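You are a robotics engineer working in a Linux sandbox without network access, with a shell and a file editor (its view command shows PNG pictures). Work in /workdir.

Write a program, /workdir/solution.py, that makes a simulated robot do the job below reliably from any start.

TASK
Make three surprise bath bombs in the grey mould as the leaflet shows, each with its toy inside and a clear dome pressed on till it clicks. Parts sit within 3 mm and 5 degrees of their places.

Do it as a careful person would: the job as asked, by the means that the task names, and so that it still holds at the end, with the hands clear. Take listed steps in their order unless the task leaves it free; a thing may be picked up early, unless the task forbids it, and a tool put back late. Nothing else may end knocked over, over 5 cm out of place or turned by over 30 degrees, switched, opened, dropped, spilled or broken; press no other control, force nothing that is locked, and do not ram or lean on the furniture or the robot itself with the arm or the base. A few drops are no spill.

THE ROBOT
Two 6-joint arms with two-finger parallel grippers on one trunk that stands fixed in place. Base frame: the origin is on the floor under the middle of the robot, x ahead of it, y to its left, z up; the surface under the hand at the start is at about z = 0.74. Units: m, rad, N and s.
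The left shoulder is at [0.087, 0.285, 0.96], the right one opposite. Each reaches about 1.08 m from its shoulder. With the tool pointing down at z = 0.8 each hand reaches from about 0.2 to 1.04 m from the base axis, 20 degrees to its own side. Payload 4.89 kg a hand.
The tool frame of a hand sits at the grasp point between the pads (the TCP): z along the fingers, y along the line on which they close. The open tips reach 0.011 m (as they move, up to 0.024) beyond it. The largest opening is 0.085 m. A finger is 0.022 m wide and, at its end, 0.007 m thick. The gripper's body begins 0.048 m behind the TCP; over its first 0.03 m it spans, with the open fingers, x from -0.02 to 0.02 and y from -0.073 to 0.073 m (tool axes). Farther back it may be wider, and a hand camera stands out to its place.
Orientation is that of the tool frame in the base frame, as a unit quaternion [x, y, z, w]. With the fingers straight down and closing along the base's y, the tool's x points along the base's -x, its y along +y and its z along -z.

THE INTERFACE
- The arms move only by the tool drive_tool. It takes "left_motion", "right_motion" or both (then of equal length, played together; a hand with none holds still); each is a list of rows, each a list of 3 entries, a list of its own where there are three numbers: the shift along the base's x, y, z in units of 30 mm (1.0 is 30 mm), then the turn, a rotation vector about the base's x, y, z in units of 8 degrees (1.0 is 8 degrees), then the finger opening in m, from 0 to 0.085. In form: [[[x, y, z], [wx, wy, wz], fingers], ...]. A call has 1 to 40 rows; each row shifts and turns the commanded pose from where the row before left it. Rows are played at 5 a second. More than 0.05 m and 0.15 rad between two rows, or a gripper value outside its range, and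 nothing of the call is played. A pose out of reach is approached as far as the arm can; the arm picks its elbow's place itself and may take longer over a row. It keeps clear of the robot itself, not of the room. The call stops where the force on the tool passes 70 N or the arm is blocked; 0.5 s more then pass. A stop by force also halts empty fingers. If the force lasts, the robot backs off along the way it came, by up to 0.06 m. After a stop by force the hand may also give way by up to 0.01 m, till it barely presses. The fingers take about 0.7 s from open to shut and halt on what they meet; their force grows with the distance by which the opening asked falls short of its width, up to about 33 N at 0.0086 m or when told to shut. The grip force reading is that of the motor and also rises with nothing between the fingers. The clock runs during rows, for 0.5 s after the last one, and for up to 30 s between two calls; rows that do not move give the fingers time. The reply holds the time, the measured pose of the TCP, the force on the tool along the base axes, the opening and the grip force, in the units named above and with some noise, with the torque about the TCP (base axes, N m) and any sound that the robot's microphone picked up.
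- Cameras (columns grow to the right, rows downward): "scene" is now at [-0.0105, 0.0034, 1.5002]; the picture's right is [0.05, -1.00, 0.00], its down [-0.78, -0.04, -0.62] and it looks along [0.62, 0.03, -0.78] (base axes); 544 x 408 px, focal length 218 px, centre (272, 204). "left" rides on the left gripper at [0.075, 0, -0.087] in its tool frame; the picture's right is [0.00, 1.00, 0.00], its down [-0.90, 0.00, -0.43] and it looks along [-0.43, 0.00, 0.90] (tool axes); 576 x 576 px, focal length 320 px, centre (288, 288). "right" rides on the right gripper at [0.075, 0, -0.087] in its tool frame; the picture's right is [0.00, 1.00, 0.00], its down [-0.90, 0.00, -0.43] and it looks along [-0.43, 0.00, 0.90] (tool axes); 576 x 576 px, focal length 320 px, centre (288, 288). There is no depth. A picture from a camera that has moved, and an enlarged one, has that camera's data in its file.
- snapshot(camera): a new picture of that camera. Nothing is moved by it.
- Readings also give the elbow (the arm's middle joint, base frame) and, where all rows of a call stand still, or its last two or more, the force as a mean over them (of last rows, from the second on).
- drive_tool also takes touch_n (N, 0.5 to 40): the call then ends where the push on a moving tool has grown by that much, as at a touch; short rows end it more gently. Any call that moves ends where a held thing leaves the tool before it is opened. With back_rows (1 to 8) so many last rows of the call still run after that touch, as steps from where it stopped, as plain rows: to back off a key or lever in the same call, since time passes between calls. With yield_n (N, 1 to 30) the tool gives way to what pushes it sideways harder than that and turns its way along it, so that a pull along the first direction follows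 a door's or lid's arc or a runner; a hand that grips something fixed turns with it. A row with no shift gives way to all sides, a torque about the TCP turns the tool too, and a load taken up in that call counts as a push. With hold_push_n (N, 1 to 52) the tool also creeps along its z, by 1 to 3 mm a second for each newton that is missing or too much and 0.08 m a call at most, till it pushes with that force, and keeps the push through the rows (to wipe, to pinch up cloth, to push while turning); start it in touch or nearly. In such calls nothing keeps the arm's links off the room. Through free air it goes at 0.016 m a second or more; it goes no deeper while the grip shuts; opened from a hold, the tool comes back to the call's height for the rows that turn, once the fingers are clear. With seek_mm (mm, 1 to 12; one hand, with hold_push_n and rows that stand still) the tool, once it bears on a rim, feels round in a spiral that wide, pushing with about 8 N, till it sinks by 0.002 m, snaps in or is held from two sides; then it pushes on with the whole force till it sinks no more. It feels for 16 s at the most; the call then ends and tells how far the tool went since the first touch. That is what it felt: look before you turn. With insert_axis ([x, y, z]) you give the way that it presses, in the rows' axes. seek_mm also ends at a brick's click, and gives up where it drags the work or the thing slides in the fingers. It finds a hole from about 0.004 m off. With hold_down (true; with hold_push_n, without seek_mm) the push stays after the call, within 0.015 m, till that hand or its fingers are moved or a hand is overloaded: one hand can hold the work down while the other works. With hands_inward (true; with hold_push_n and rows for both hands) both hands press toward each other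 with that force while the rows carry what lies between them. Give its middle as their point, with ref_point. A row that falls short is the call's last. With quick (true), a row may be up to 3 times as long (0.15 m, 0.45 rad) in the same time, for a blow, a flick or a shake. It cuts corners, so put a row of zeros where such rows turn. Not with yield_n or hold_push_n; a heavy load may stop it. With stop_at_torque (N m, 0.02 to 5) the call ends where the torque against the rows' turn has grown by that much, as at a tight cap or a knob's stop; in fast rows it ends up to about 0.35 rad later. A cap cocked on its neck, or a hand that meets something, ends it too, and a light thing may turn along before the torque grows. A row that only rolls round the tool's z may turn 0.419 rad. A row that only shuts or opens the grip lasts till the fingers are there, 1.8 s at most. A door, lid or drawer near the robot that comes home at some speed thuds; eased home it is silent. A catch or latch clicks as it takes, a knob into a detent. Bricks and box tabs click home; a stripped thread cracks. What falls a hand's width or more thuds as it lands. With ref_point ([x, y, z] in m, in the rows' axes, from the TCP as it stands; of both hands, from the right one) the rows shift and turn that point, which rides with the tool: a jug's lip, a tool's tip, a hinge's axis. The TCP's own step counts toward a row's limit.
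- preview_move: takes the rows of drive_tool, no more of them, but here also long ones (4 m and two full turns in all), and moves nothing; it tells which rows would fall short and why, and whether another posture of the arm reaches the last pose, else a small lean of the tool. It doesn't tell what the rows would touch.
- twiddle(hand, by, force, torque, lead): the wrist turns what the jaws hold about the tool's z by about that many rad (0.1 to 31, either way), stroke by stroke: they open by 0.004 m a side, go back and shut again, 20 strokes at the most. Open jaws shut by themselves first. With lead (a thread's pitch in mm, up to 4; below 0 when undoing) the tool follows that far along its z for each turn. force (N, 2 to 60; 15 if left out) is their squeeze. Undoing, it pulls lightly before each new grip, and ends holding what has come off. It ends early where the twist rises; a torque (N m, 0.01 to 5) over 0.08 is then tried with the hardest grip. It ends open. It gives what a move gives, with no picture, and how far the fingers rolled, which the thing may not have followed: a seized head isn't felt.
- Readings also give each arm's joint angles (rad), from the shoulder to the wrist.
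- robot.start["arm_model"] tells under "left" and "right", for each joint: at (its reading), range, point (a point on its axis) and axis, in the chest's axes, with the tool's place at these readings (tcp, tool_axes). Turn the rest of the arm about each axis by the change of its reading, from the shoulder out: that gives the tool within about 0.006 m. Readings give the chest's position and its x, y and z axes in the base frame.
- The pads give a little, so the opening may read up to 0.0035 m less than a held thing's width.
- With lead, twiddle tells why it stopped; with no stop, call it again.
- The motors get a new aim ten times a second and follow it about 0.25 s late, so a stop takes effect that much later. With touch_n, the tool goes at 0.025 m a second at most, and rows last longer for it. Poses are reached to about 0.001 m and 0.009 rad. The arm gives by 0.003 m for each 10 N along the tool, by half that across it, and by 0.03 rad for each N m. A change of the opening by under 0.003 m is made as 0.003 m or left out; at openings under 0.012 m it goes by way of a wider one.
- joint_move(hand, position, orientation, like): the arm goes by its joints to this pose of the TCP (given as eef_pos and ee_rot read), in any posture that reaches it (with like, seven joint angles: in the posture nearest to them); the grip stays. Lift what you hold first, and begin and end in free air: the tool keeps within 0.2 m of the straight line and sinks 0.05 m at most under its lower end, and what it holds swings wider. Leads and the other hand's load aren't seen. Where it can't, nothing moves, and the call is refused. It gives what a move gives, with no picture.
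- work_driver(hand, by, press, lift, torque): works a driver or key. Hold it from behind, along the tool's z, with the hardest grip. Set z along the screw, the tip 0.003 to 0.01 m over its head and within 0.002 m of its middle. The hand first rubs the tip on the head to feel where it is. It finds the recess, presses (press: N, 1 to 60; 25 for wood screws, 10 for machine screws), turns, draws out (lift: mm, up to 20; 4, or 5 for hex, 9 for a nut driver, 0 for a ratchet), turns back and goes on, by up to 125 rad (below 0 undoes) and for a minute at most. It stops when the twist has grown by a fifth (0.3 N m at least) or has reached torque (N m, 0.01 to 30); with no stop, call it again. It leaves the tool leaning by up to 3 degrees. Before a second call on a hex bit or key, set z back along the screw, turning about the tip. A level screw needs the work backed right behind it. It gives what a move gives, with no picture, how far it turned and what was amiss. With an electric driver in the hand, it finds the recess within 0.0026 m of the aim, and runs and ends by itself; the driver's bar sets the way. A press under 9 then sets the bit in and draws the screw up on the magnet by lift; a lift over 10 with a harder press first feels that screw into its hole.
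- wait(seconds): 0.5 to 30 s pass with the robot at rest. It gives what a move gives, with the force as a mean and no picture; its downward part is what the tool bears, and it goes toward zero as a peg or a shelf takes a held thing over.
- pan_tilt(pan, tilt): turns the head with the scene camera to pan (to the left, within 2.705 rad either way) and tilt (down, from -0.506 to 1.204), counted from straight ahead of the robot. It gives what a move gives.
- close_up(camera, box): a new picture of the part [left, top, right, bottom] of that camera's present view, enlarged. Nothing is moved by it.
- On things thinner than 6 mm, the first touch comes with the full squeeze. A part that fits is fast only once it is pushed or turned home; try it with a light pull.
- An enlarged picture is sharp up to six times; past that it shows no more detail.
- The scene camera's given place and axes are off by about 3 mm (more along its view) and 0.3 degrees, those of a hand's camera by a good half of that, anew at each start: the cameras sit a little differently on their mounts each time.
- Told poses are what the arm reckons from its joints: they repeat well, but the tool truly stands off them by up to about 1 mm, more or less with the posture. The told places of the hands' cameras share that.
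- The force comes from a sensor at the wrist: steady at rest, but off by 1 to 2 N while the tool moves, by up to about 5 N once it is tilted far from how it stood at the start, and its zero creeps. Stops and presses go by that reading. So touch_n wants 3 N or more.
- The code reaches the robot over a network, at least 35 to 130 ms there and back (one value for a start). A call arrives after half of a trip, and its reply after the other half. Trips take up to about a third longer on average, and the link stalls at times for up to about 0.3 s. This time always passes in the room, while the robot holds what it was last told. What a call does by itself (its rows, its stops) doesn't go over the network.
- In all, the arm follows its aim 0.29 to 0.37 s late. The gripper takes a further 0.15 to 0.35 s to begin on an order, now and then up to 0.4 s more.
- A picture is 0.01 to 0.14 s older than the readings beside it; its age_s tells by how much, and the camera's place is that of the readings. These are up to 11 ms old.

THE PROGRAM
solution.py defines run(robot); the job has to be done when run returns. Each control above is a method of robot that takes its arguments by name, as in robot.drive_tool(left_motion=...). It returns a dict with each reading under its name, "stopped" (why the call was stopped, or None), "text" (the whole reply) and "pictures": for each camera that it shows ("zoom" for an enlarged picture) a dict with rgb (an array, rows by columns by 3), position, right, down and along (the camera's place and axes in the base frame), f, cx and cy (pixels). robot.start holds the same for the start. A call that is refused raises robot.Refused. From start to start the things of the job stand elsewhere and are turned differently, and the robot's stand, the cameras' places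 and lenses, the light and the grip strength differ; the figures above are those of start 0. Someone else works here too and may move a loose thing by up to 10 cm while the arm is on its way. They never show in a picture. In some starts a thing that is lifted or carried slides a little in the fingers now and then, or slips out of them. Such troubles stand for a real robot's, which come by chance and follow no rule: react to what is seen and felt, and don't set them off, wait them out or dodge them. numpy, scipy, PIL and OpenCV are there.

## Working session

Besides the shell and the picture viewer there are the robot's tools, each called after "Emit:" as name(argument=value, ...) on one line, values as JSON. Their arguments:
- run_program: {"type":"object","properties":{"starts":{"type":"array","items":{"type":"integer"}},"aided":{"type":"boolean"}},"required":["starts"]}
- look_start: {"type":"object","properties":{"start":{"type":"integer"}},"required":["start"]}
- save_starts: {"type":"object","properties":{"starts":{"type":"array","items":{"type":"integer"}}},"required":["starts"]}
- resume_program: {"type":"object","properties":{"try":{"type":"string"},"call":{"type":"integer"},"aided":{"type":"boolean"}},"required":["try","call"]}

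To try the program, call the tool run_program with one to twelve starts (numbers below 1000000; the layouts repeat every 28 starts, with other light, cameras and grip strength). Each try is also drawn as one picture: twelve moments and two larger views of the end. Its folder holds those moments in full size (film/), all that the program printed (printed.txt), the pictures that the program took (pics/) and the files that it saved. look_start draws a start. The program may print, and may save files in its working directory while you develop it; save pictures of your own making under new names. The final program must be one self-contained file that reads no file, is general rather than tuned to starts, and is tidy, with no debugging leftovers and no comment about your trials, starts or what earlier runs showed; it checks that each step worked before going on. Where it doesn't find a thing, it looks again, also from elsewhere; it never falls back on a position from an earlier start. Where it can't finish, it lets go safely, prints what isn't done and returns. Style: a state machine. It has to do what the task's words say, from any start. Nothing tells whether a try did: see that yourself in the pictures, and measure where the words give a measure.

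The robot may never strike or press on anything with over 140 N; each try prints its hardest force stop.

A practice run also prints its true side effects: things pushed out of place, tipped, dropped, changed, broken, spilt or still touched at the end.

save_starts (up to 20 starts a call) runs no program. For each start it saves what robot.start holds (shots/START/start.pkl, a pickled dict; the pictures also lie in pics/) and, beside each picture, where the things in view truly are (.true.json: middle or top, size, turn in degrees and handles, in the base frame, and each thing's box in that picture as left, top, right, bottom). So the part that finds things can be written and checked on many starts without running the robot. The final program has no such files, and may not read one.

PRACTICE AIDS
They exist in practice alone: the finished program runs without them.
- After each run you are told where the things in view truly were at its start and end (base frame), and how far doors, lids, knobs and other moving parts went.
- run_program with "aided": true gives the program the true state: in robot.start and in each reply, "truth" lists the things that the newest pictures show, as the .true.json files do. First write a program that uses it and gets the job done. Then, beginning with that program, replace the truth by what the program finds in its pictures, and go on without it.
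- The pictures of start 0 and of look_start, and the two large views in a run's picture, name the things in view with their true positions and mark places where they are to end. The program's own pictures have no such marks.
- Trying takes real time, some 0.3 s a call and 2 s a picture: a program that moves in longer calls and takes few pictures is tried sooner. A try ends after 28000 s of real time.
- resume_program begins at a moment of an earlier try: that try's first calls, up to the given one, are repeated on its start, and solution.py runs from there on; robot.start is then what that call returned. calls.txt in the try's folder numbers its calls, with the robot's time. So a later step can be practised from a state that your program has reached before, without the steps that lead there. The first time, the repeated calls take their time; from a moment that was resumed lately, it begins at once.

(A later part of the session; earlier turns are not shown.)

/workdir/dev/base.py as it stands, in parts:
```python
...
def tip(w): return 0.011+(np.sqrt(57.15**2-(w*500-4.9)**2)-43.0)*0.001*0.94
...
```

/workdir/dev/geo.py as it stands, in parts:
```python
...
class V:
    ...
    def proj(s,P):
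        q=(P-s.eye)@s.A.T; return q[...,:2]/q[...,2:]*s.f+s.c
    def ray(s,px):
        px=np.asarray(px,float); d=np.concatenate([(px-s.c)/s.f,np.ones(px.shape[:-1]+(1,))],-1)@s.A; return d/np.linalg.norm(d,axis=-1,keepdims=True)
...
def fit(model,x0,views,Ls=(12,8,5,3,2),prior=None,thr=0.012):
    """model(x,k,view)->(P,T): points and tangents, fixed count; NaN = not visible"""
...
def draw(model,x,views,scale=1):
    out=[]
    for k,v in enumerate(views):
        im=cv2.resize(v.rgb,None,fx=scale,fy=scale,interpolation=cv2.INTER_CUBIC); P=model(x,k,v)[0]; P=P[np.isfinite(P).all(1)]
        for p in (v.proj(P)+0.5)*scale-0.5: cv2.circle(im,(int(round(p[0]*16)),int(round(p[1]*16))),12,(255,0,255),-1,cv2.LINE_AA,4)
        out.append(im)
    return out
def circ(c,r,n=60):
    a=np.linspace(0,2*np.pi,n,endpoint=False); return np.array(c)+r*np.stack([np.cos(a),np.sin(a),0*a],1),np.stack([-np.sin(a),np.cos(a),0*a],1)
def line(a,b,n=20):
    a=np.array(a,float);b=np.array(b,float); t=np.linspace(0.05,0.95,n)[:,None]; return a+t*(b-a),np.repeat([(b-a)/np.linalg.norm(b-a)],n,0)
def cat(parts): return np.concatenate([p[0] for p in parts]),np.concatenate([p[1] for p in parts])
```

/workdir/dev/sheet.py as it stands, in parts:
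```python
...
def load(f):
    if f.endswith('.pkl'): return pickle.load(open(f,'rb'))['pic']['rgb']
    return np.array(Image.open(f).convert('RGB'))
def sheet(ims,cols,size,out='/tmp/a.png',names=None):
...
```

View /tmp/a.png

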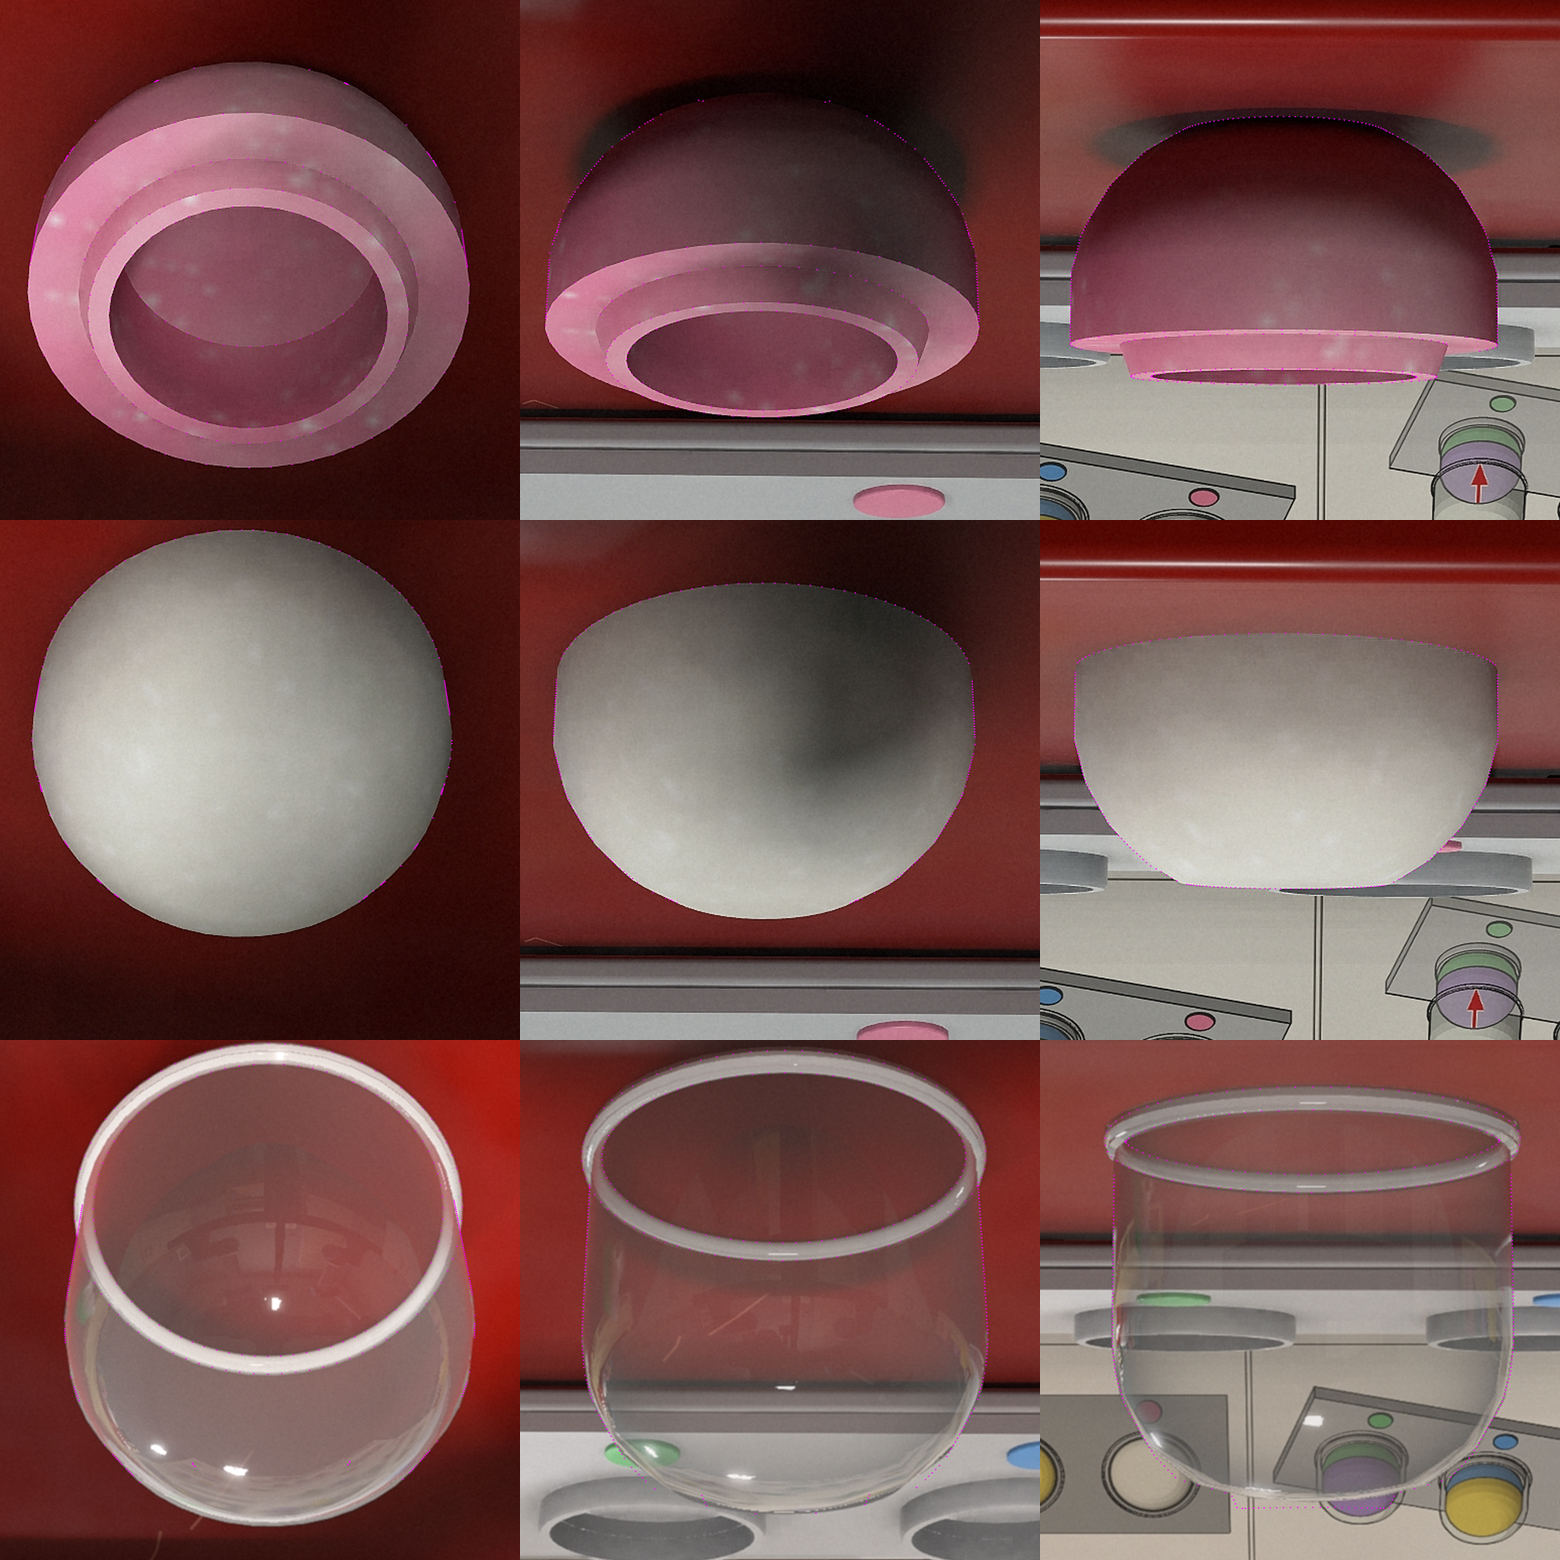

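```bash
cd /workdir; cat > dev/fit_toy.py <<'EOF'
import sys; sys.path.insert(0,'/workdir/dev')
from geo import *; from sheet import sheet
np.set_printoptions(precision=2,suppress=True,linewidth=150)
D='/workdir/runs/005_start7/'
# centre xyz, radii, pitch, yaw, mirrored, class
TOY=dict(
duck=dict(at=(587,-361,134),e=[(0,0,6,11,8.3,6,0,0,0,0),(5,0,15.5,5.2,5.2,5.2,0,0,0,0),(-9,0,12,2.2,3.2,3.5,-30,0,0,0),(10.5,0,14.5,3,3,1.2,0,0,0,1),(8,3.8,17,1,1,1,0,0,1,2)]),
fish=dict(at=(603,-308,10),e=[(1,0,9.5,9.5,7.2,8.8,0,0,0,0),(0,0,18,5.2,1.4,3.2,0,0,0,0),(-11,0,12.5,4,1.5,2.8,30,0,0,0),(-11,0,6.5,4,1.5,2.8,-30,0,0,0),(0,5.5,1,4,3,1,0,0,1,0),(7,5,11,1,1,1,0,0,1,2),(-0.5,0,9.5,2,7.45,9.05,0,0,0,1)]),
frog=dict(at=(561,-284,114),e=[(-1.5,0,6.5,9.5,8,6.5,0,0,0,0),(5,0,13,6.5,7.5,5,0,0,0,0),(-4,7,3,5,2,3,0,0,1,0),(9,6,1.2,3,2.3,1.2,0,0,1,0),(6,4.3,18,2.8,2.8,2.8,0,0,1,1),(8.2,4.5,18.5,1.3,1.3,1.3,0,0,1,2)]))
def expand(E):
    out=[]
    for e in E:
        for s in((1,-1) if e[8] else (1,)):
            R=Rot.from_euler('yz',[e[6],e[7]*s],degrees=True).as_matrix()
            out.append((np.array([e[0],e[1]*s,e[2]]),R.T/np.array(e[3:6])[:,None],int(e[9])))
    return out
def render(E,o,d,sg):
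    A=[];Z=[];C=[]
    for c,M,cl in expand(E):
        o_=M@(o-c); d_=d@M.T; a=(d_*d_).sum(1); t=-(d_@o_)/a; p=o_+t[:,None]*d_; r=np.linalg.norm(p,axis=1)+1e-9
        sd=(r-1)*r/(np.linalg.norm(p@M,axis=1)+1e-9); A.append(np.clip(.5-sd/(2*sg),0,1)); Z.append(t-np.sqrt(np.maximum(1-r*r,0)/a)); C.append(cl)
    A=np.array(A);Z=np.array(Z);C=np.array(C); out=[]
    a=[A[C==k].max(0) for k in range(3)]; z=[np.where(A[C==k]>0,Z[C==k],1e4).min(0) for k in range(3)]
    for k in range(3):
        v=a[k]
        for j in range(3):
            if j!=k: v=v*(1-a[j]*np.clip(.5+(z[k]-z[j])/(0.8*sg),0,1))
        out.append(v)
    return np.stack(out,1)
def seg(nm,rgb):
    f=cv2.GaussianBlur(rgb.astype(np.float32),(0,0),1); R,G,B=f[...,0],f[...,1],f[...,2]; mx=f.max(-1); sat=1-f.min(-1)/(mx+1)
    if nm=='duck': m=(G>.65*R)&(B<.42*G); s=(G<.45*R)&(sat>.6)&(mx>90)
    if nm=='fish': m=(G>.27*R)&(G<.62*R)&(sat>.62); s=(sat<.13)&(mx>80)
    if nm=='frog': m=(G>1.25*R)&(G>1.2*B); s=(sat<.13)&(mx>80)
    k=(mx<45)&(sat<.45)
    from scipy.ndimage import binary_fill_holes,label,binary_dilation
    l,n=label(m); m0=l==np.argmax(np.bincount(l.ravel())[1:])+1; near=binary_dilation(m0,iterations=35)
    return np.stack([m,s&near,k&near],-1).astype(np.float32)
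def outline(E,e,n=48):
    X=expand(E); P=[];T=[]; a=np.linspace(0,2*np.pi,n,endpoint=False)
    for i,(c,M,cl) in enumerate(X):
        o=M@(e-c); L=np.linalg.norm(o); w=o/L; u=np.cross(w,[0.3,0.5,0.8]); u/=np.linalg.norm(u); v=np.cross(w,u); r=np.sqrt(1-1/L**2); Mi=np.linalg.inv(M)
        p=(w/L+r*(np.cos(a)[:,None]*u+np.sin(a)[:,None]*v))@Mi.T+c; t=(-np.sin(a)[:,None]*u+np.cos(a)[:,None]*v)@Mi.T
        hid=np.zeros(n,bool)
        for j,(c2,M2,_) in enumerate(X):
            if j==i: continue
            q=(p-c2)@M2.T; d=(e-p)@M2.T; s=np.clip(-(q*d).sum(1)/(d*d).sum(1),0,1); hid|=np.linalg.norm(q+s[:,None]*d,axis=1)<1.03
        p[hid]=np.nan; P.append(p); T.append(t/np.linalg.norm(t,axis=1,keepdims=True))
    return np.concatenate(P),np.concatenate(T)
if __name__=='__main__':
  ims=[]; RES={}
  for nm,t in TOY.items():
    vs=[V(D+'%s_%d.pkl'%(nm,i)) for i in range(8)]; E0=np.array(t['e'],float); free=np.ones(E0.shape,bool); free[:,8:]=False
    for i,e in enumerate(E0):
        if not e[8]: free[i,1]=free[i,7]=False
        if e[6]==0: free[i,6]=False
        free[i,7]=bool(e[8] and e[9]==0)
    n=free.sum(); c0=np.array([t['at'][0],t['at'][1],747.5])
    def unpack(x):
        E=E0.copy(); E[free]=x[:n]; return E,Rot.from_euler('z',t['at'][2]+x[n],degrees=True),x[n+1:].reshape(8,3)
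    N=96; g=(np.arange(N)+.5)*576/N-.5; px=np.stack(np.meshgrid(g,g),-1).reshape(-1,2); rays=[v.ray(px) for v in vs]; S=[seg(nm,v.rgb) for v in vs]
    x=np.r_[E0[free],0,np.zeros(24)]
    for k,v in enumerate(vs):
        E,R,o=unpack(x); m=render(E,R.inv().apply(v.eye*1000-c0),R.inv().apply(rays[k]),.3)[:,0]; s=cv2.resize(S[k][...,0],(N,N),interpolation=cv2.INTER_AREA).ravel()
        dp=(s@px/s.sum()-m@px/m.sum())*230/v.f; x[n+1+3*k:n+4+3*k]=dp[0]*v.A[0]+dp[1]*v.A[1]
    x0=x.copy(); wp=np.where(np.nonzero(free)[1]>=6,0.02,0.3)
    prior=lambda x:np.r_[(x[:n]-x0[:n])*wp,[ (x[n+1+3*k:n+4+3*k]-x[n+1:].reshape(8,3).mean(0))@vs[k].A[2]*1. for k in range(8)],(x[n+1:]-x0[n+1:])*.1]
    import scipy.sparse as sp
    for sg in(.9,.45):
        tg=[cv2.resize(cv2.GaussianBlur(s,(0,0),sg*.55*3837/230),(N,N),interpolation=cv2.INTER_AREA).reshape(-1,3) for s in S]
        def rv(x,k):
            E,R,o=unpack(x); return ((render(E,R.inv().apply(vs[k].eye*1000-c0-o[k]),R.inv().apply(rays[k]),sg)-tg[k])*[1,.6,.6]).ravel().astype(np.float32)
        for it in range(5):
            H=np.zeros((len(x),)*2); b=np.zeros(len(x)); cost=0
            for k in range(8):
                r=rv(x,k); idx=list(range(n+1))+[n+1+3*k+j for j in range(3)]; J=np.stack([(rv(x+np.eye(len(x))[i]*.05,k)-r)/.05 for i in idx],1); H[np.ix_(idx,idx)]+=J.T@J; b[idx]+=J.T@r; cost+=r@r
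            r=prior(x); J=np.stack([(prior(x+e)-r) for e in np.eye(len(x))],1); H+=J.T@J; b+=J.T@r
            x=x-np.linalg.solve(H+np.diag(np.diag(H))*.02,b)
        print(nm,sg,cost)
    def model(x,k,v):
        E,R,o=unpack(x); P,T=outline(E,R.inv().apply(v.eye*1000-c0-o[k])); return (P@R.as_matrix().T+c0+o[k])/1000,T@R.as_matrix().T
    x0=x.copy()
    x=fit(model,x,vs,Ls=(7,5,3),prior=lambda x:prior(x)*3)
    E,R,o=unpack(x); print(nm,'dyaw',x[n],'\n',E,'\n',o.T); RES[nm]=E
    ims+=[i[::-1,::-1][40:536,40:536] for i in draw(model,x,vs)[:6]]
  pickle.dump(RES,open('/workdir/dev/toys.pkl','wb'))
  sheet(ims,6,320)
EOF
time python3 dev/fit_toy.py
```

```text
duck 0.9 732.4409
duck 0.45 1041.6211
med res 0.37496838103326535 0.5442234447735929
duck dyaw -0.1306562147699103 
 [[  0.42   0.     6.34  10.86   8.42   5.98   0.     0.     0.     0.  ]
 [  5.43   0.    15.89   5.45   5.45   5.48   0.     0.     0.     0.  ]
 [ -8.08   0.    10.9    2.44   3.44   3.9  -49.36   0.     0.     0.  ]
 [ 11.06   0.    14.95   3.34   2.92   1.34   0.     0.     0.     1.  ]
 [  8.68   3.79  17.69   0.94   0.98   0.97   0.     0.     1.     2.  ]] 
 [[ 0.12  0.72  0.67  0.2  -0.19 -0.55 -0.48 -0.48]
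 [-0.62 -0.49 -0.7  -0.74 -0.42 -0.52 -0.76 -1.26]
 [ 1.02  0.32  0.24 -0.15 -0.51 -0.31 -0.35 -0.32]]
fish 0.9 682.81885
fish 0.45 901.2047
med res 0.452433032632397 0.38236961451247165
fish dyaw -0.5509821610046939 
 [[  1.17   0.     9.93   9.4    7.41   8.49   0.     0.     0.     0.  ]
 [  0.13   0.    18.56   5.39   1.52   3.91   0.     0.     0.     0.  ]
 [-10.3    0.    13.51   4.47   1.53   2.99  40.76   0.     0.     0.  ]
 [-10.27   0.     7.55   4.49   1.56   2.96 -39.96   0.     0.     0.  ]
 [ -0.9    5.17   2.49   3.86   3.88   1.3    0.   -51.58   1.     0.  ]
 [  7.58   5.09  12.5    0.2    0.75   0.71   0.     0.     1.     2.  ]
 [ -0.21   0.    10.23   3.3    7.39   8.5    0.     0.     0.     1.  ]] 
 [[ 0.21  1.02  0.82  0.31 -0.6  -0.33 -0.12 -0.25]
 [ 0.48  0.02 -0.06  0.39  0.45  0.23 -0.25 -0.71]
 [ 1.02 -0.85 -0.94 -1.02 -1.14 -1.39 -1.26 -0.97]]
frog 0.9 314.3004
frog 0.45 451.02954
med res 0.43487835802911123 0.4564994882292733
frog dyaw 0.04966426325636698 
 [[ 0.37  0.    6.66  9.9   8.47  6.98  0.    0.    0.    0.  ]
 [ 5.38  0.   12.73  6.95  7.96  5.    0.    0.    0.    0.  ]
 [-2.61  6.96  3.75  5.41  2.58  3.95  0.    0.54  1.    0.  ]
 [ 8.42  6.04  1.26  2.98  1.97  1.55  0.    0.63  1.    0.  ]
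 [ 6.34  4.5  17.98  2.76  2.78  2.78  0.    0.    1.    1.  ]
 [ 8.65  4.54 17.9   0.42  1.52  1.2   0.    0.    1.    2.  ]] 
 [[-0.42  0.55  0.82  0.51 -0.23 -0.64 -1.16 -0.86]
 [-1.07 -1.52 -2.37 -1.59 -1.03 -1.08 -1.1  -2.14]
 [ 1.95  0.61  0.34  0.24  0.39 -0.03  0.37  0.64]]
real	3m59.092s
user	4m29.911s
sys	0m0.201s
```

View /tmp/a.png

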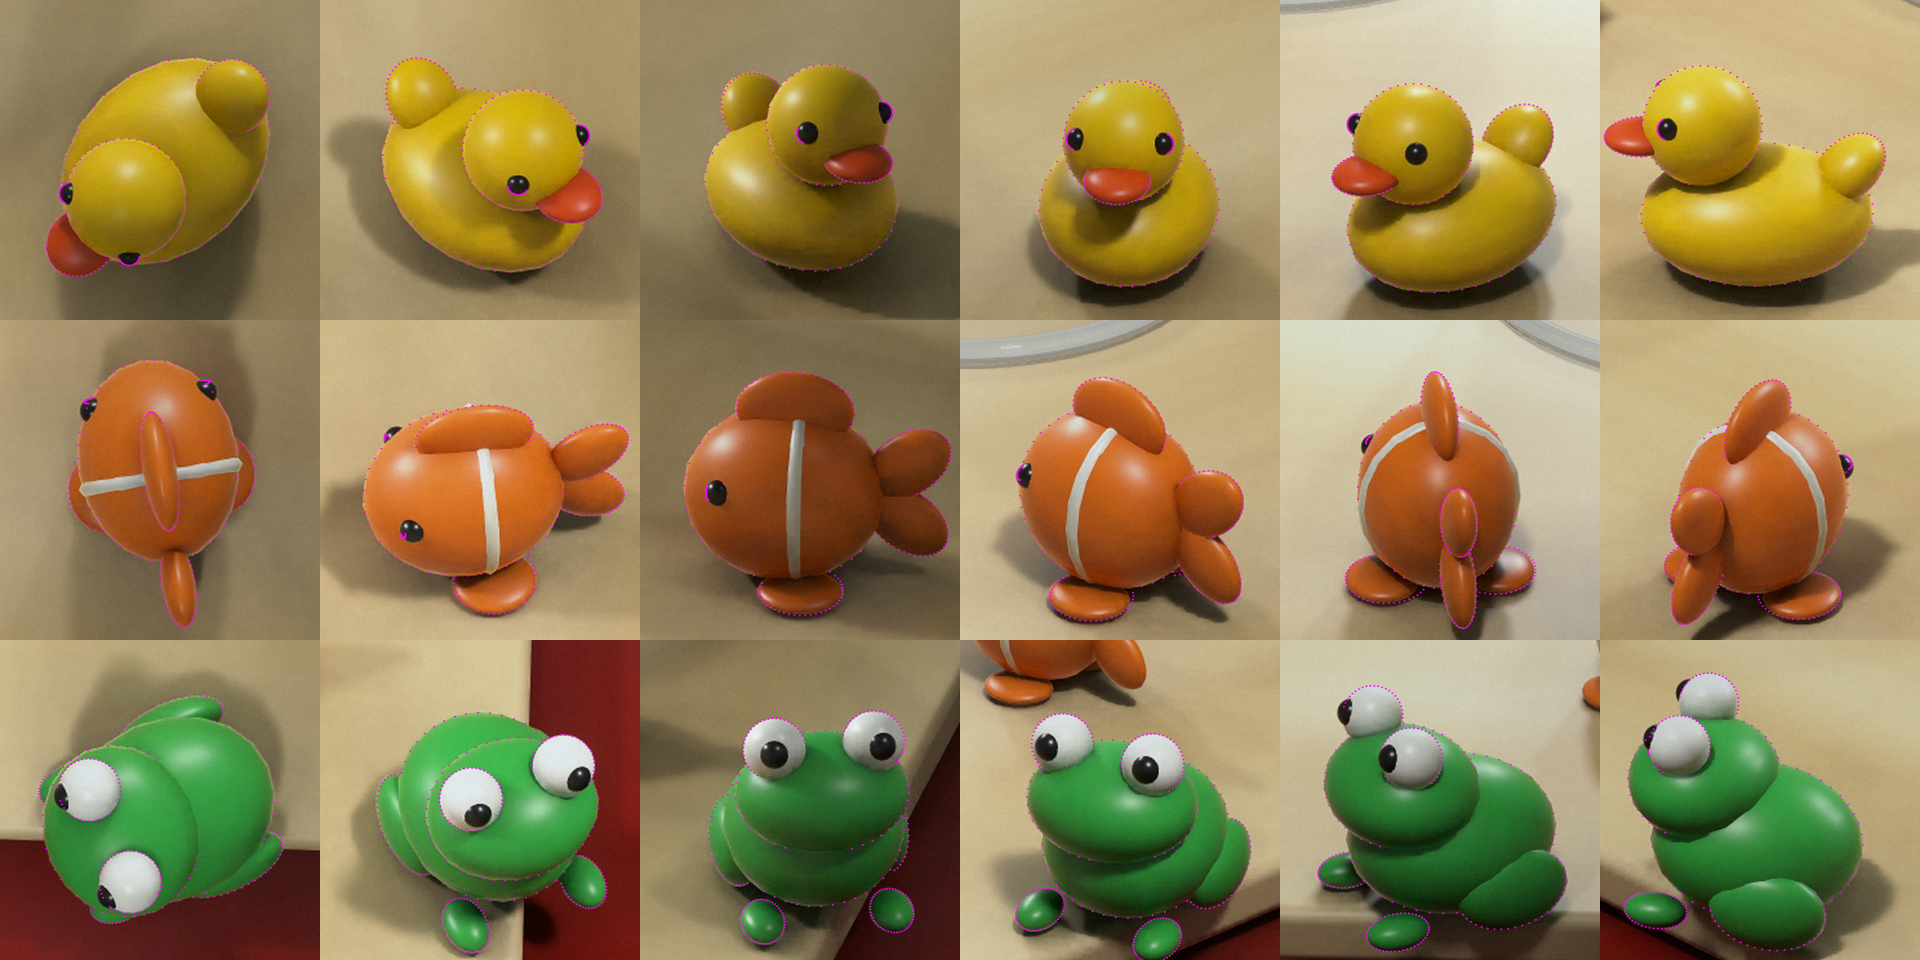

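```bash
cd /workdir; cat > dev/fit_leaf.py <<'EOF'
import sys; sys.path.insert(0,'/workdir/dev')
from geo import *; from sheet import sheet
from fit_toy import render, outline
from scipy.optimize import minimize
np.set_printoptions(precision=2,suppress=True,linewidth=150)
D='/workdir/runs/007_start11/'
E=dict(duck=[(0,0,6,11,8.5,6,0,0,0,0),(5,0,15.5,5.5,5.5,5.5,0,0,0,0),(-8.5,0,10.5,4,3.5,2.5,40,0,0,0),(10.6,0,14.6,3.4,3,1.35,0,0,0,1),(8.2,3.8,17.3,1,1,1,0,0,1,2)],
fish=[(1,0,9,9.5,7.5,8.5,0,0,0,0),(0,0,17.6,5.5,1.5,3.9,0,0,0,0),(-10.5,0,12.55,4.5,1.5,3,40,0,0,0),(-10.5,0,6.6,4.5,1.5,3,-40,0,0,0),(-1,5.1,1.5,4,4,1.3,0,0,1,0),(7,5,11.5,1.1,1.1,1.1,0,0,1,2),(-.3,0,9.2,1.5,7.6,8.6,0,0,0,1)],
frog=[(0,0,7,10,8.5,7,0,0,0,0),(5,0,13,7,8,5,0,0,0,0),(-3,7,4,5.5,2.5,4,0,0,1,0),(8,6,1.5,3,2,1.5,0,0,1,0),(6,4.5,18.3,2.8,2.8,2.8,0,0,1,1),(7.9,4.6,18.4,1.3,1.3,1.3,0,0,1,2)])
tilt=np.radians(35); n=np.array([-np.cos(tilt),0,np.sin(tilt)]); U=np.array([0,-1,0.]); W=-np.array([np.sin(tilt),0,np.cos(tilt)]); c0=np.array([.882,-.01,.873])
S=0.00015
clicks=dict(p3=([(280,229),(421,254),(259,312),(221,204),(174,314)],[(-80,6,35),(0,6,35),(-80,-35,12),(-125,46,11.5),(-125,-46,11.5)],'duck',-80,[-80,0]),
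p4=([(32,233),(182,265),(331,290),(12,323),(160,351)],[(-80,6,35),(0,6,35),(80,6,35),(-80,-35,12),(0,-35,12)],'fish',0,[-80,0,80]),
p5=([(234,267),(86,235),(62,325),(212,353),(338,269)],[(80,6,35),(0,6,35),(0,-35,12),(80,-35,12),(125,46,11.5)],'frog',80,[0,80]))
ims=[]
for k,(px,X,nm,tx,shells) in clicks.items():
    v=V(D+k+'.pkl'); hit=lambda p:(lambda d:v.eye+d*(((c0-v.eye)@n)/(d@n))[...,None])(v.ray(p))
    mid=hit(np.array([287.5,287.5])); g=(np.arange(1100)-550)*S; G=mid+g[None,:,None]*U+g[:,None,None]*W; m=v.proj(G).astype(np.float32); im=cv2.remap(v.rgb,m[...,0],m[...,1],cv2.INTER_CUBIC)
    q=hit(575.5-np.array(px)*1.2)-mid; q=np.stack([q@U,q@W],1)/S+550; X=np.array(X,float)
    def cam(x):
        az,el=np.radians(x[:2]); w=np.array([np.sin(az)*np.cos(el),-np.cos(az)*np.cos(el),np.sin(el)]); r=np.array([np.cos(az),np.sin(az),0]); return r,np.cross(-w,r),w
    def pr(x,P):
        r,d,w=cam(x); P=P-[tx,6,35]; return np.stack([P@r,P@d],-1)*x[2]/(1-(P@w)*x[5]/1000)[:,None]+x[3:5]
    x=least_squares(lambda x:(pr(x,X)-q).ravel(),[15,35,4,550,550,1]).x
    L=np.log(im.astype(np.float32).mean(-1)+5); 
    parts=[]
    for s in shells: parts+=[circ([s,6,35],15),circ([s,6,35],17.2),circ([s,6,31.5],24),circ([s,-35,12],7.5)]
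    parts+=[line([-125,46,11.5],[125,46,11.5],150),line([-125,-46,11.5],[125,-46,11.5],150),line([-125,-46,11.5],[-125,46,11.5],60),line([125,-46,11.5],[125,46,11.5],60)]
    P=cat(parts)[0]
    for sg in(4,2.5,1.5):
        dk=np.clip(cv2.GaussianBlur(L,(0,0),sg*3)-cv2.GaussianBlur(L,(0,0),sg),0,1)
        x=minimize(lambda x:-map_coordinates(dk,pr(x,P).T[::-1],order=1).sum(),x,method='Powell').x
    def toy(y):
        R=Rot.from_euler('z',y[0],degrees=True); o=np.array([tx+y[2],6,y[1]]); e=cam(x)[2]*1000/x[5]+[tx,6,35]; P,_=outline(np.array(E[nm],float)[np.array(E[nm])[:,9]<2],R.inv().apply(e-o),60); P=P[np.isfinite(P).all(1)]; return pr(x,R.apply(P)+o)
    dk=np.clip(cv2.GaussianBlur(L,(0,0),5)-cv2.GaussianBlur(L,(0,0),1.2),-1,1)
    sc=lambda y:-map_coordinates(dk,toy(y).T[::-1],order=1).mean()
    best=min(([a,z,0] for a in range(-90,91,6) for z in np.arange(45,70,.7)),key=sc); y=minimize(sc,best,method='Nelder-Mead',options=dict(initial_simplex=np.array(best)+np.r_[[[0,0,0]],np.diag([3,.5,.5])])).x
    print(k,nm,'cam',x,'toy yaw,z,dx',y,sc(y))
    big=cv2.resize(im,None,fx=3,fy=3,interpolation=cv2.INTER_CUBIC); raw=big.copy()
    for p in np.r_[toy(y),pr(x,P)]: cv2.circle(big,tuple(((p+.5)*3).astype(int)),1,(0,255,255),-1)
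    c=(toy(y).mean(0)*3).astype(int); ims.append(big[c[1]-200:c[1]+440,c[0]-320:c[0]+320]); 
sheet(ims,3,600)
EOF
python3 dev/fit_leaf.py
```

```text
p3 duck cam [ 16.12  42.35   4.09 640.17 534.8   -0.08] toy yaw,z,dx [-31.21  59.07  -0.61] -0.2949891
p4 fish cam [ 15.54  50.97   4.01 429.89 604.93  -3.56] toy yaw,z,dx [-30.91  61.49   1.37] -0.13291882
p5 frog cam [ 16.04  42.28   3.98 537.78 612.9   -0.19] toy yaw,z,dx [-29.2   58.75  -0.87] -0.18495466
```

View /tmp/a.png

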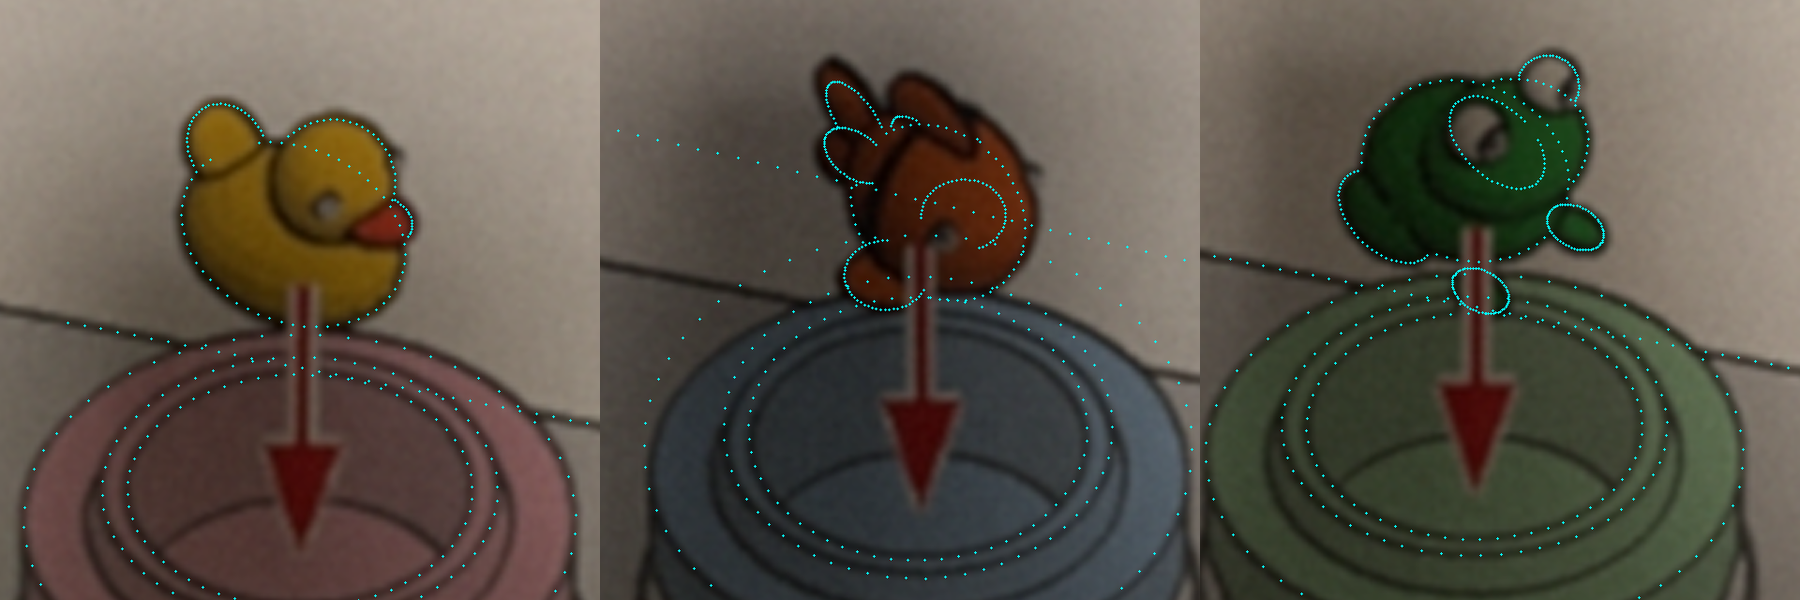

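```bash
cd /workdir; sed -i 's|/(1-(P@w)\*x\[5\]/1000)\[:,None\]||; s|cam(x)\[2\]\*1000/x\[5\]|cam(x)[2]*10000|; s|\[15,35,4,550,550,1\]|[15,35,4,550,550]|' dev/fit_leaf.py; python3 dev/fit_leaf.py
```

```text
p3 duck cam [ 16.11  42.39   4.09 640.02 534.7 ] toy yaw,z,dx [-30.67  59.16  -0.56] -0.33337778
p4 fish cam [ 16.05  42.25   3.98 430.33 608.69] toy yaw,z,dx [-9.43 56.96 -0.01] -0.121382244
p5 frog cam [ 16.07  42.22   3.99 537.69 612.48] toy yaw,z,dx [-31.47  58.55  -0.63] -0.23320864
```

View /tmp/a.png

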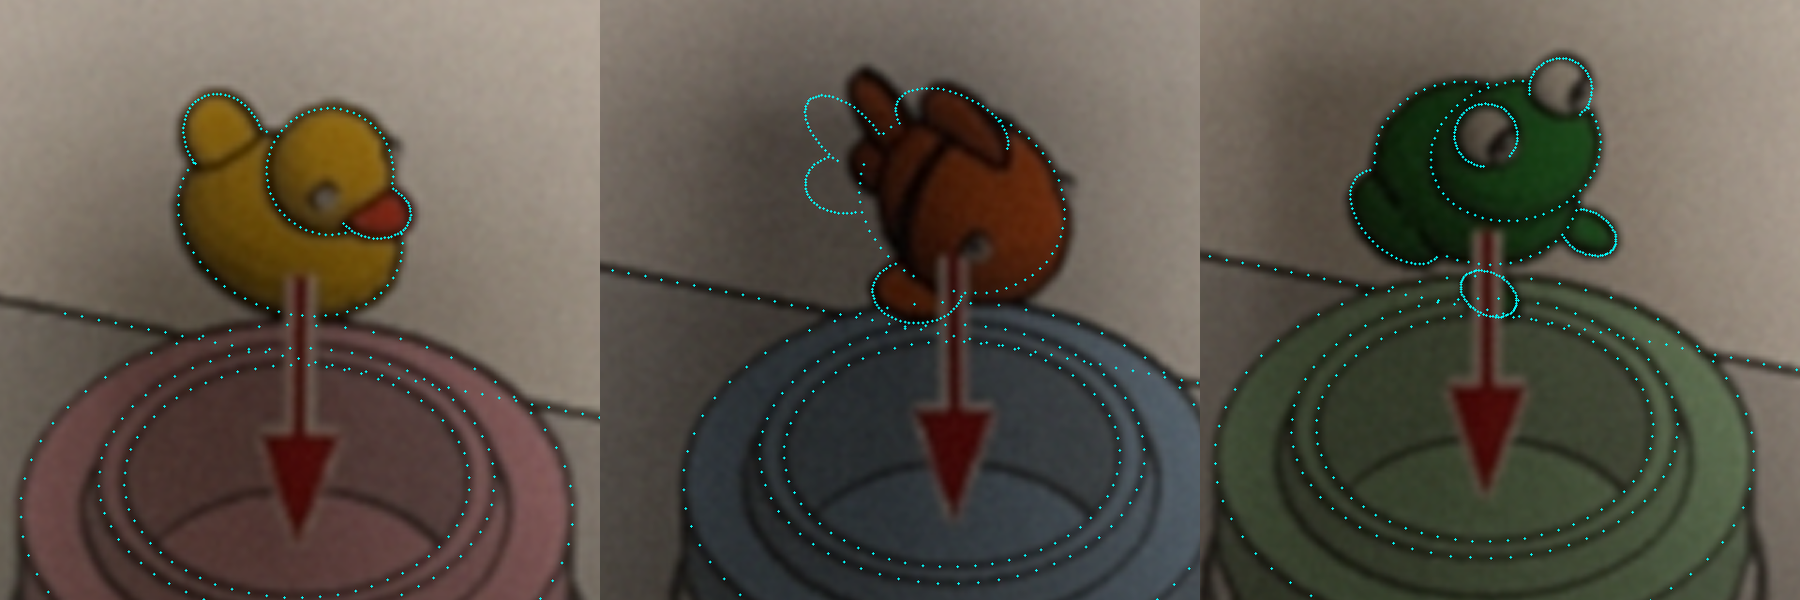

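```bash
cd /workdir; sed -i 's|,(-.3,0,9.2,1.5,7.6,8.6,0,0,0,1)||; s|\[a,z,0\] for a in range(-90,91,6) for z in np.arange(45,70,.7)|[a,z,-.5] for a in range(-90,91,3) for z in np.arange(57,61,.3)|' dev/fit_leaf.py; python3 dev/fit_leaf.py; python3 -c "
from PIL import Image
Image.open('/tmp/a.png').crop((600,0,1200,400)).save('/tmp/a.png')"
```

```text
p3 duck cam [ 16.11  42.39   4.09 640.02 534.7 ] toy yaw,z,dx [-30.67  59.16  -0.56] -0.33336094
p4 fish cam [ 16.05  42.25   3.98 430.33 608.69] toy yaw,z,dx [-9.43 56.98 -0.01] -0.123161174
p5 frog cam [ 16.07  42.22   3.99 537.69 612.48] toy yaw,z,dx [-31.47  58.55  -0.63] -0.2332086
```

View /tmp/a.png

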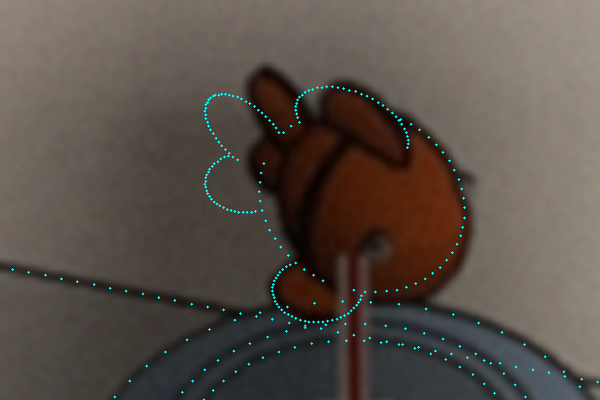

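```bash
cd /workdir; sed -i 's|\[a,z,-.5\] for a in range(-90,91,3) for z in np.arange(57,61,.3)|[a,z,u] for a in range(-60,1,3) for z in np.arange(55,62,.5) for u in np.arange(-2,3,.5)|' dev/fit_leaf.py; python3 dev/fit_leaf.py; python3 -c "
from PIL import Image
Image.open('/tmp/a.png').crop((600,0,1200,400)).save('/tmp/a.png')"
```

```text
p3 duck cam [ 16.11  42.39   4.09 640.02 534.7 ] toy yaw,z,dx [-30.67  59.16  -0.56] -0.33337802
p4 fish cam [ 16.05  42.25   3.98 430.33 608.69] toy yaw,z,dx [-30.28  56.44   1.45] -0.33739877
p5 frog cam [ 16.07  42.22   3.99 537.69 612.48] toy yaw,z,dx [-31.47  58.55  -0.63] -0.23320864
```

View /tmp/a.png

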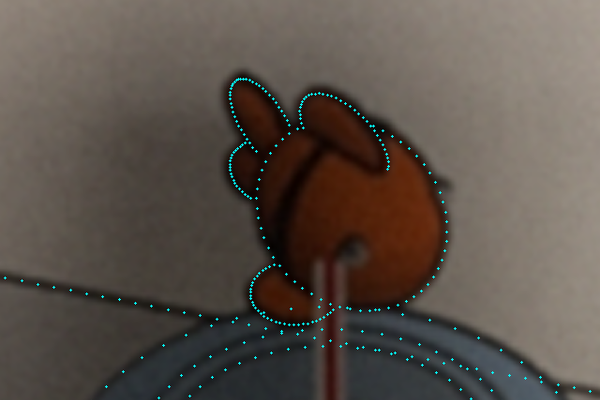

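Emit:
save_starts(starts=[28,29,30,31,32,33,34,35,36,37,38,39,40,41,56,57,58,59,60,61])

```text
shots/28: start.pkl, pics/000_scene.true.json, pics/000_right.true.json, pics/000_left.true.json
shots/29: start.pkl, pics/000_scene.true.json, pics/000_right.true.json, pics/000_left.true.json
shots/30: start.pkl, pics/000_scene.true.json, pics/000_right.true.json, pics/000_left.true.json
shots/31: start.pkl, pics/000_scene.true.json, pics/000_right.true.json, pics/000_left.true.json
shots/32: start.pkl, pics/000_scene.true.json, pics/000_right.true.json, pics/000_left.true.json
shots/33: start.pkl, pics/000_scene.true.json, pics/000_right.true.json, pics/000_left.true.json
shots/34: start.pkl, pics/000_scene.true.json, pics/000_right.true.json, pics/000_left.true.json
shots/35: start.pkl, pics/000_scene.true.json, pics/000_right.true.json, pics/000_left.true.json
shots/36: start.pkl, pics/000_scene.true.json, pics/000_right.true.json, pics/000_left.true.json
shots/37: start.pkl, pics/000_scene.true.json, pics/000_right.true.json, pics/000_left.true.json
shots/38: start.pkl, pics/000_scene.true.json, pics/000_right.true.json, pics/000_left.true.json
shots/39: start.pkl, pics/000_scene.true.json, pics/000_right.true.json, pics/000_left.true.json
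shots/40: start.pkl, pics/000_scene.true.json, pics/000_right.true.json, pics/000_left.true.json
shots/41: start.pkl, pics/000_scene.true.json, pics/000_right.true.json, pics/000_left.true.json
shots/56: start.pkl, pics/000_scene.true.json, pics/000_right.true.json, pics/000_left.true.json
shots/57: start.pkl, pics/000_scene.true.json, pics/000_right.true.json, pics/000_left.true.json
shots/58: start.pkl, pics/000_scene.true.json, pics/000_right.true.json, pics/000_left.true.json
shots/59: start.pkl, pics/000_scene.true.json, pics/000_right.true.json, pics/000_left.true.json
shots/60: start.pkl, pics/000_scene.true.json, pics/000_right.true.json, pics/000_left.true.json
shots/61: start.pkl, pics/000_scene.true.json, pics/000_right.true.json, pics/000_left.true.json
```

```bash
cd /workdir; cat > dev/stats.py <<'EOF'
import pickle,json,numpy as np,cv2,glob,os
np.set_printoptions(precision=2,suppress=True,linewidth=150)
rows=[];tiles=[]
for s in sorted(int(os.path.basename(p)) for p in glob.glob('shots/*')):
    d=pickle.load(open(f'shots/{s}/start.pkl','rb'))
    T={}
    for c in('scene','left','right'):
        for t in json.load(open(f'shots/{s}/pics/000_{c}.true.json'))['things']: T[(t['name'],tuple(t['centre']))]=t
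    for c in('left','right'):
        p=d['pictures'][c]; A=np.array([p['right'],p['down'],p['along']]); im=p['rgb'].astype(float)
        def col(P,r):
            q=A@(np.array(P)-p['position']); u=q[:2]/q[2]*p['f']+288; k=max(1,int(r*p['f']/q[2]))
            if not(k<u[0]<576-k and k<u[1]<330): return None
            return np.median(im[int(u[1])-k:int(u[1])+k+1,int(u[0])-k:int(u[0])+k+1].reshape(-1,3),0)
        for t in T.values():
            n=t['name']; P=np.array(t['centre'])
            if 'three' in n:
                a=np.radians(t['yaw']); ax=np.array([np.cos(a),np.sin(a),0]); ay=np.array([-ax[1],ax[0],0])
                for k in(-1,0,1): rows.append(('dot%d'%k,s,col(P+ax*.08*k-ay*.035+[0,0,.003],.003)))
                for k in(-1,1): rows.append(('grey',s,col(P+ax*.04*k-ay*.025,.008)))
            elif 'shell'==n[-5:]: rows.append((n,s,col(P+[0,0,.008],.014)))
            elif 'toy' in n and 'tiny' in n: rows.append((n,s,col(P-[0,0,.002],.004)))
            elif 'board' in n and P[2]>.7: rows.append(('wood',s,col(P,.05))); rows.append(('table',s,col(P+[-.125,0,0],.01)))
    if s>=28 and len(tiles)<12: tiles.append(d['pictures']['right']['rgb'][:350])
import matplotlib
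EOF
sed -i '$d' dev/stats.py; cat >> dev/stats.py <<'EOF'
img=np.full((800,900,3),128,np.uint8)
for g in np.arange(-3,3.1,.5):
    cv2.line(img,(int(300+g*200),0),(int(300+g*200),800),(100,100,100)); cv2.line(img,(0,int(250-g*200)),(900,int(250-g*200)),(100,100,100))
G={}
for n,s,c in rows:
    if c is None: continue
    u,v=np.log((c[0]+8)/(c[1]+8)),np.log((c[2]+8)/(c[1]+8))
    if n=='lower shell': n='pink' if u>.2 else 'blue' if v>0 else 'green'
    if n=='upper shell': n='purple' if v>.2 else 'yellow' if v<-.6 else 'white'
    G.setdefault(n,[]).append((u,v,c.max())); cv2.circle(img,(int(300+u*200),int(250-v*200)),3,tuple(float(x) for x in c),-1)
for n,g in G.items(): g=np.array(g); print(n,len(g),'med',np.median(g,0),'5%',np.percentile(g,4,0),'95%',np.percentile(g,96,0))
from PIL import Image
Image.fromarray(np.vstack([np.hstack(tiles[i*4:i*4+4]) for i in range(3)])).resize((1728,788)).save('/tmp/a.png')
EOF
python3 dev/stats.py
```

```text
dot-1 45 med [  0.49   0.16 212.  ] 5% [  0.39   0.12 168.16] 95% [  0.56   0.2  244.24]
pink 36 med [  0.48   0.14 147.  ] 5% [  0.43   0.09 113.  ] 95% [  0.52   0.19 184.4 ]
blue 32 med [ -0.3    0.29 125.5 ] 5% [-0.35  0.23 84.6 ] 95% [ -0.25   0.32 170.52]
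yellow 23 med [  0.1   -0.65 219.  ] 5% [  0.06  -0.73 181.04] 95% [  0.13  -0.6  246.96]
green 32 med [ -0.39  -0.37 122.  ] 5% [-0.42 -0.41 97.72] 95% [ -0.34  -0.31 154.84]
wood 60 med [  0.13  -0.28 191.  ] 5% [  0.08  -0.33 152.08] 95% [  0.17  -0.22 228.28]
table 52 med [  1.2   -0.16 114.5 ] 5% [ 0.31 -0.26 59.52] 95% [  1.41  -0.04 151.8 ]
dot0 50 med [ -0.39   0.27 193.5 ] 5% [ -0.44   0.22 162.96] 95% [ -0.35   0.3  236.2 ]
dot1 40 med [ -0.44  -0.39 187.5 ] 5% [ -0.49  -0.45 155.12] 95% [ -0.38  -0.33 217.32]
grey 98 med [ -0.01  -0.01 182.5 ] 5% [ -0.05  -0.07 148.88] 95% [  0.04   0.04 225.12]
tiny toy duck 28 med [  0.21  -1.58 192.  ] 5% [  0.16  -1.97 131.44] 95% [  0.29  -1.2  252.92]
tiny toy fish 32 med [  0.63  -0.63 184.  ] 5% [  0.54  -0.97 132.72] 95% [  0.71  -0.37 240.04]
tiny toy frog 26 med [ -0.76  -0.73 140.  ] 5% [-0.86 -0.8  95.  ] 95% [ -0.27  -0.38 189.  ]
white 35 med [  0.02  -0.06 219.  ] 5% [ -0.02  -0.6  181.44] 95% [  0.07  -0.01 246.64]
purple 26 med [  0.14   0.3  189.  ] 5% [  0.11   0.24 153.  ] 95% [  0.18   0.34 236.  ]
```

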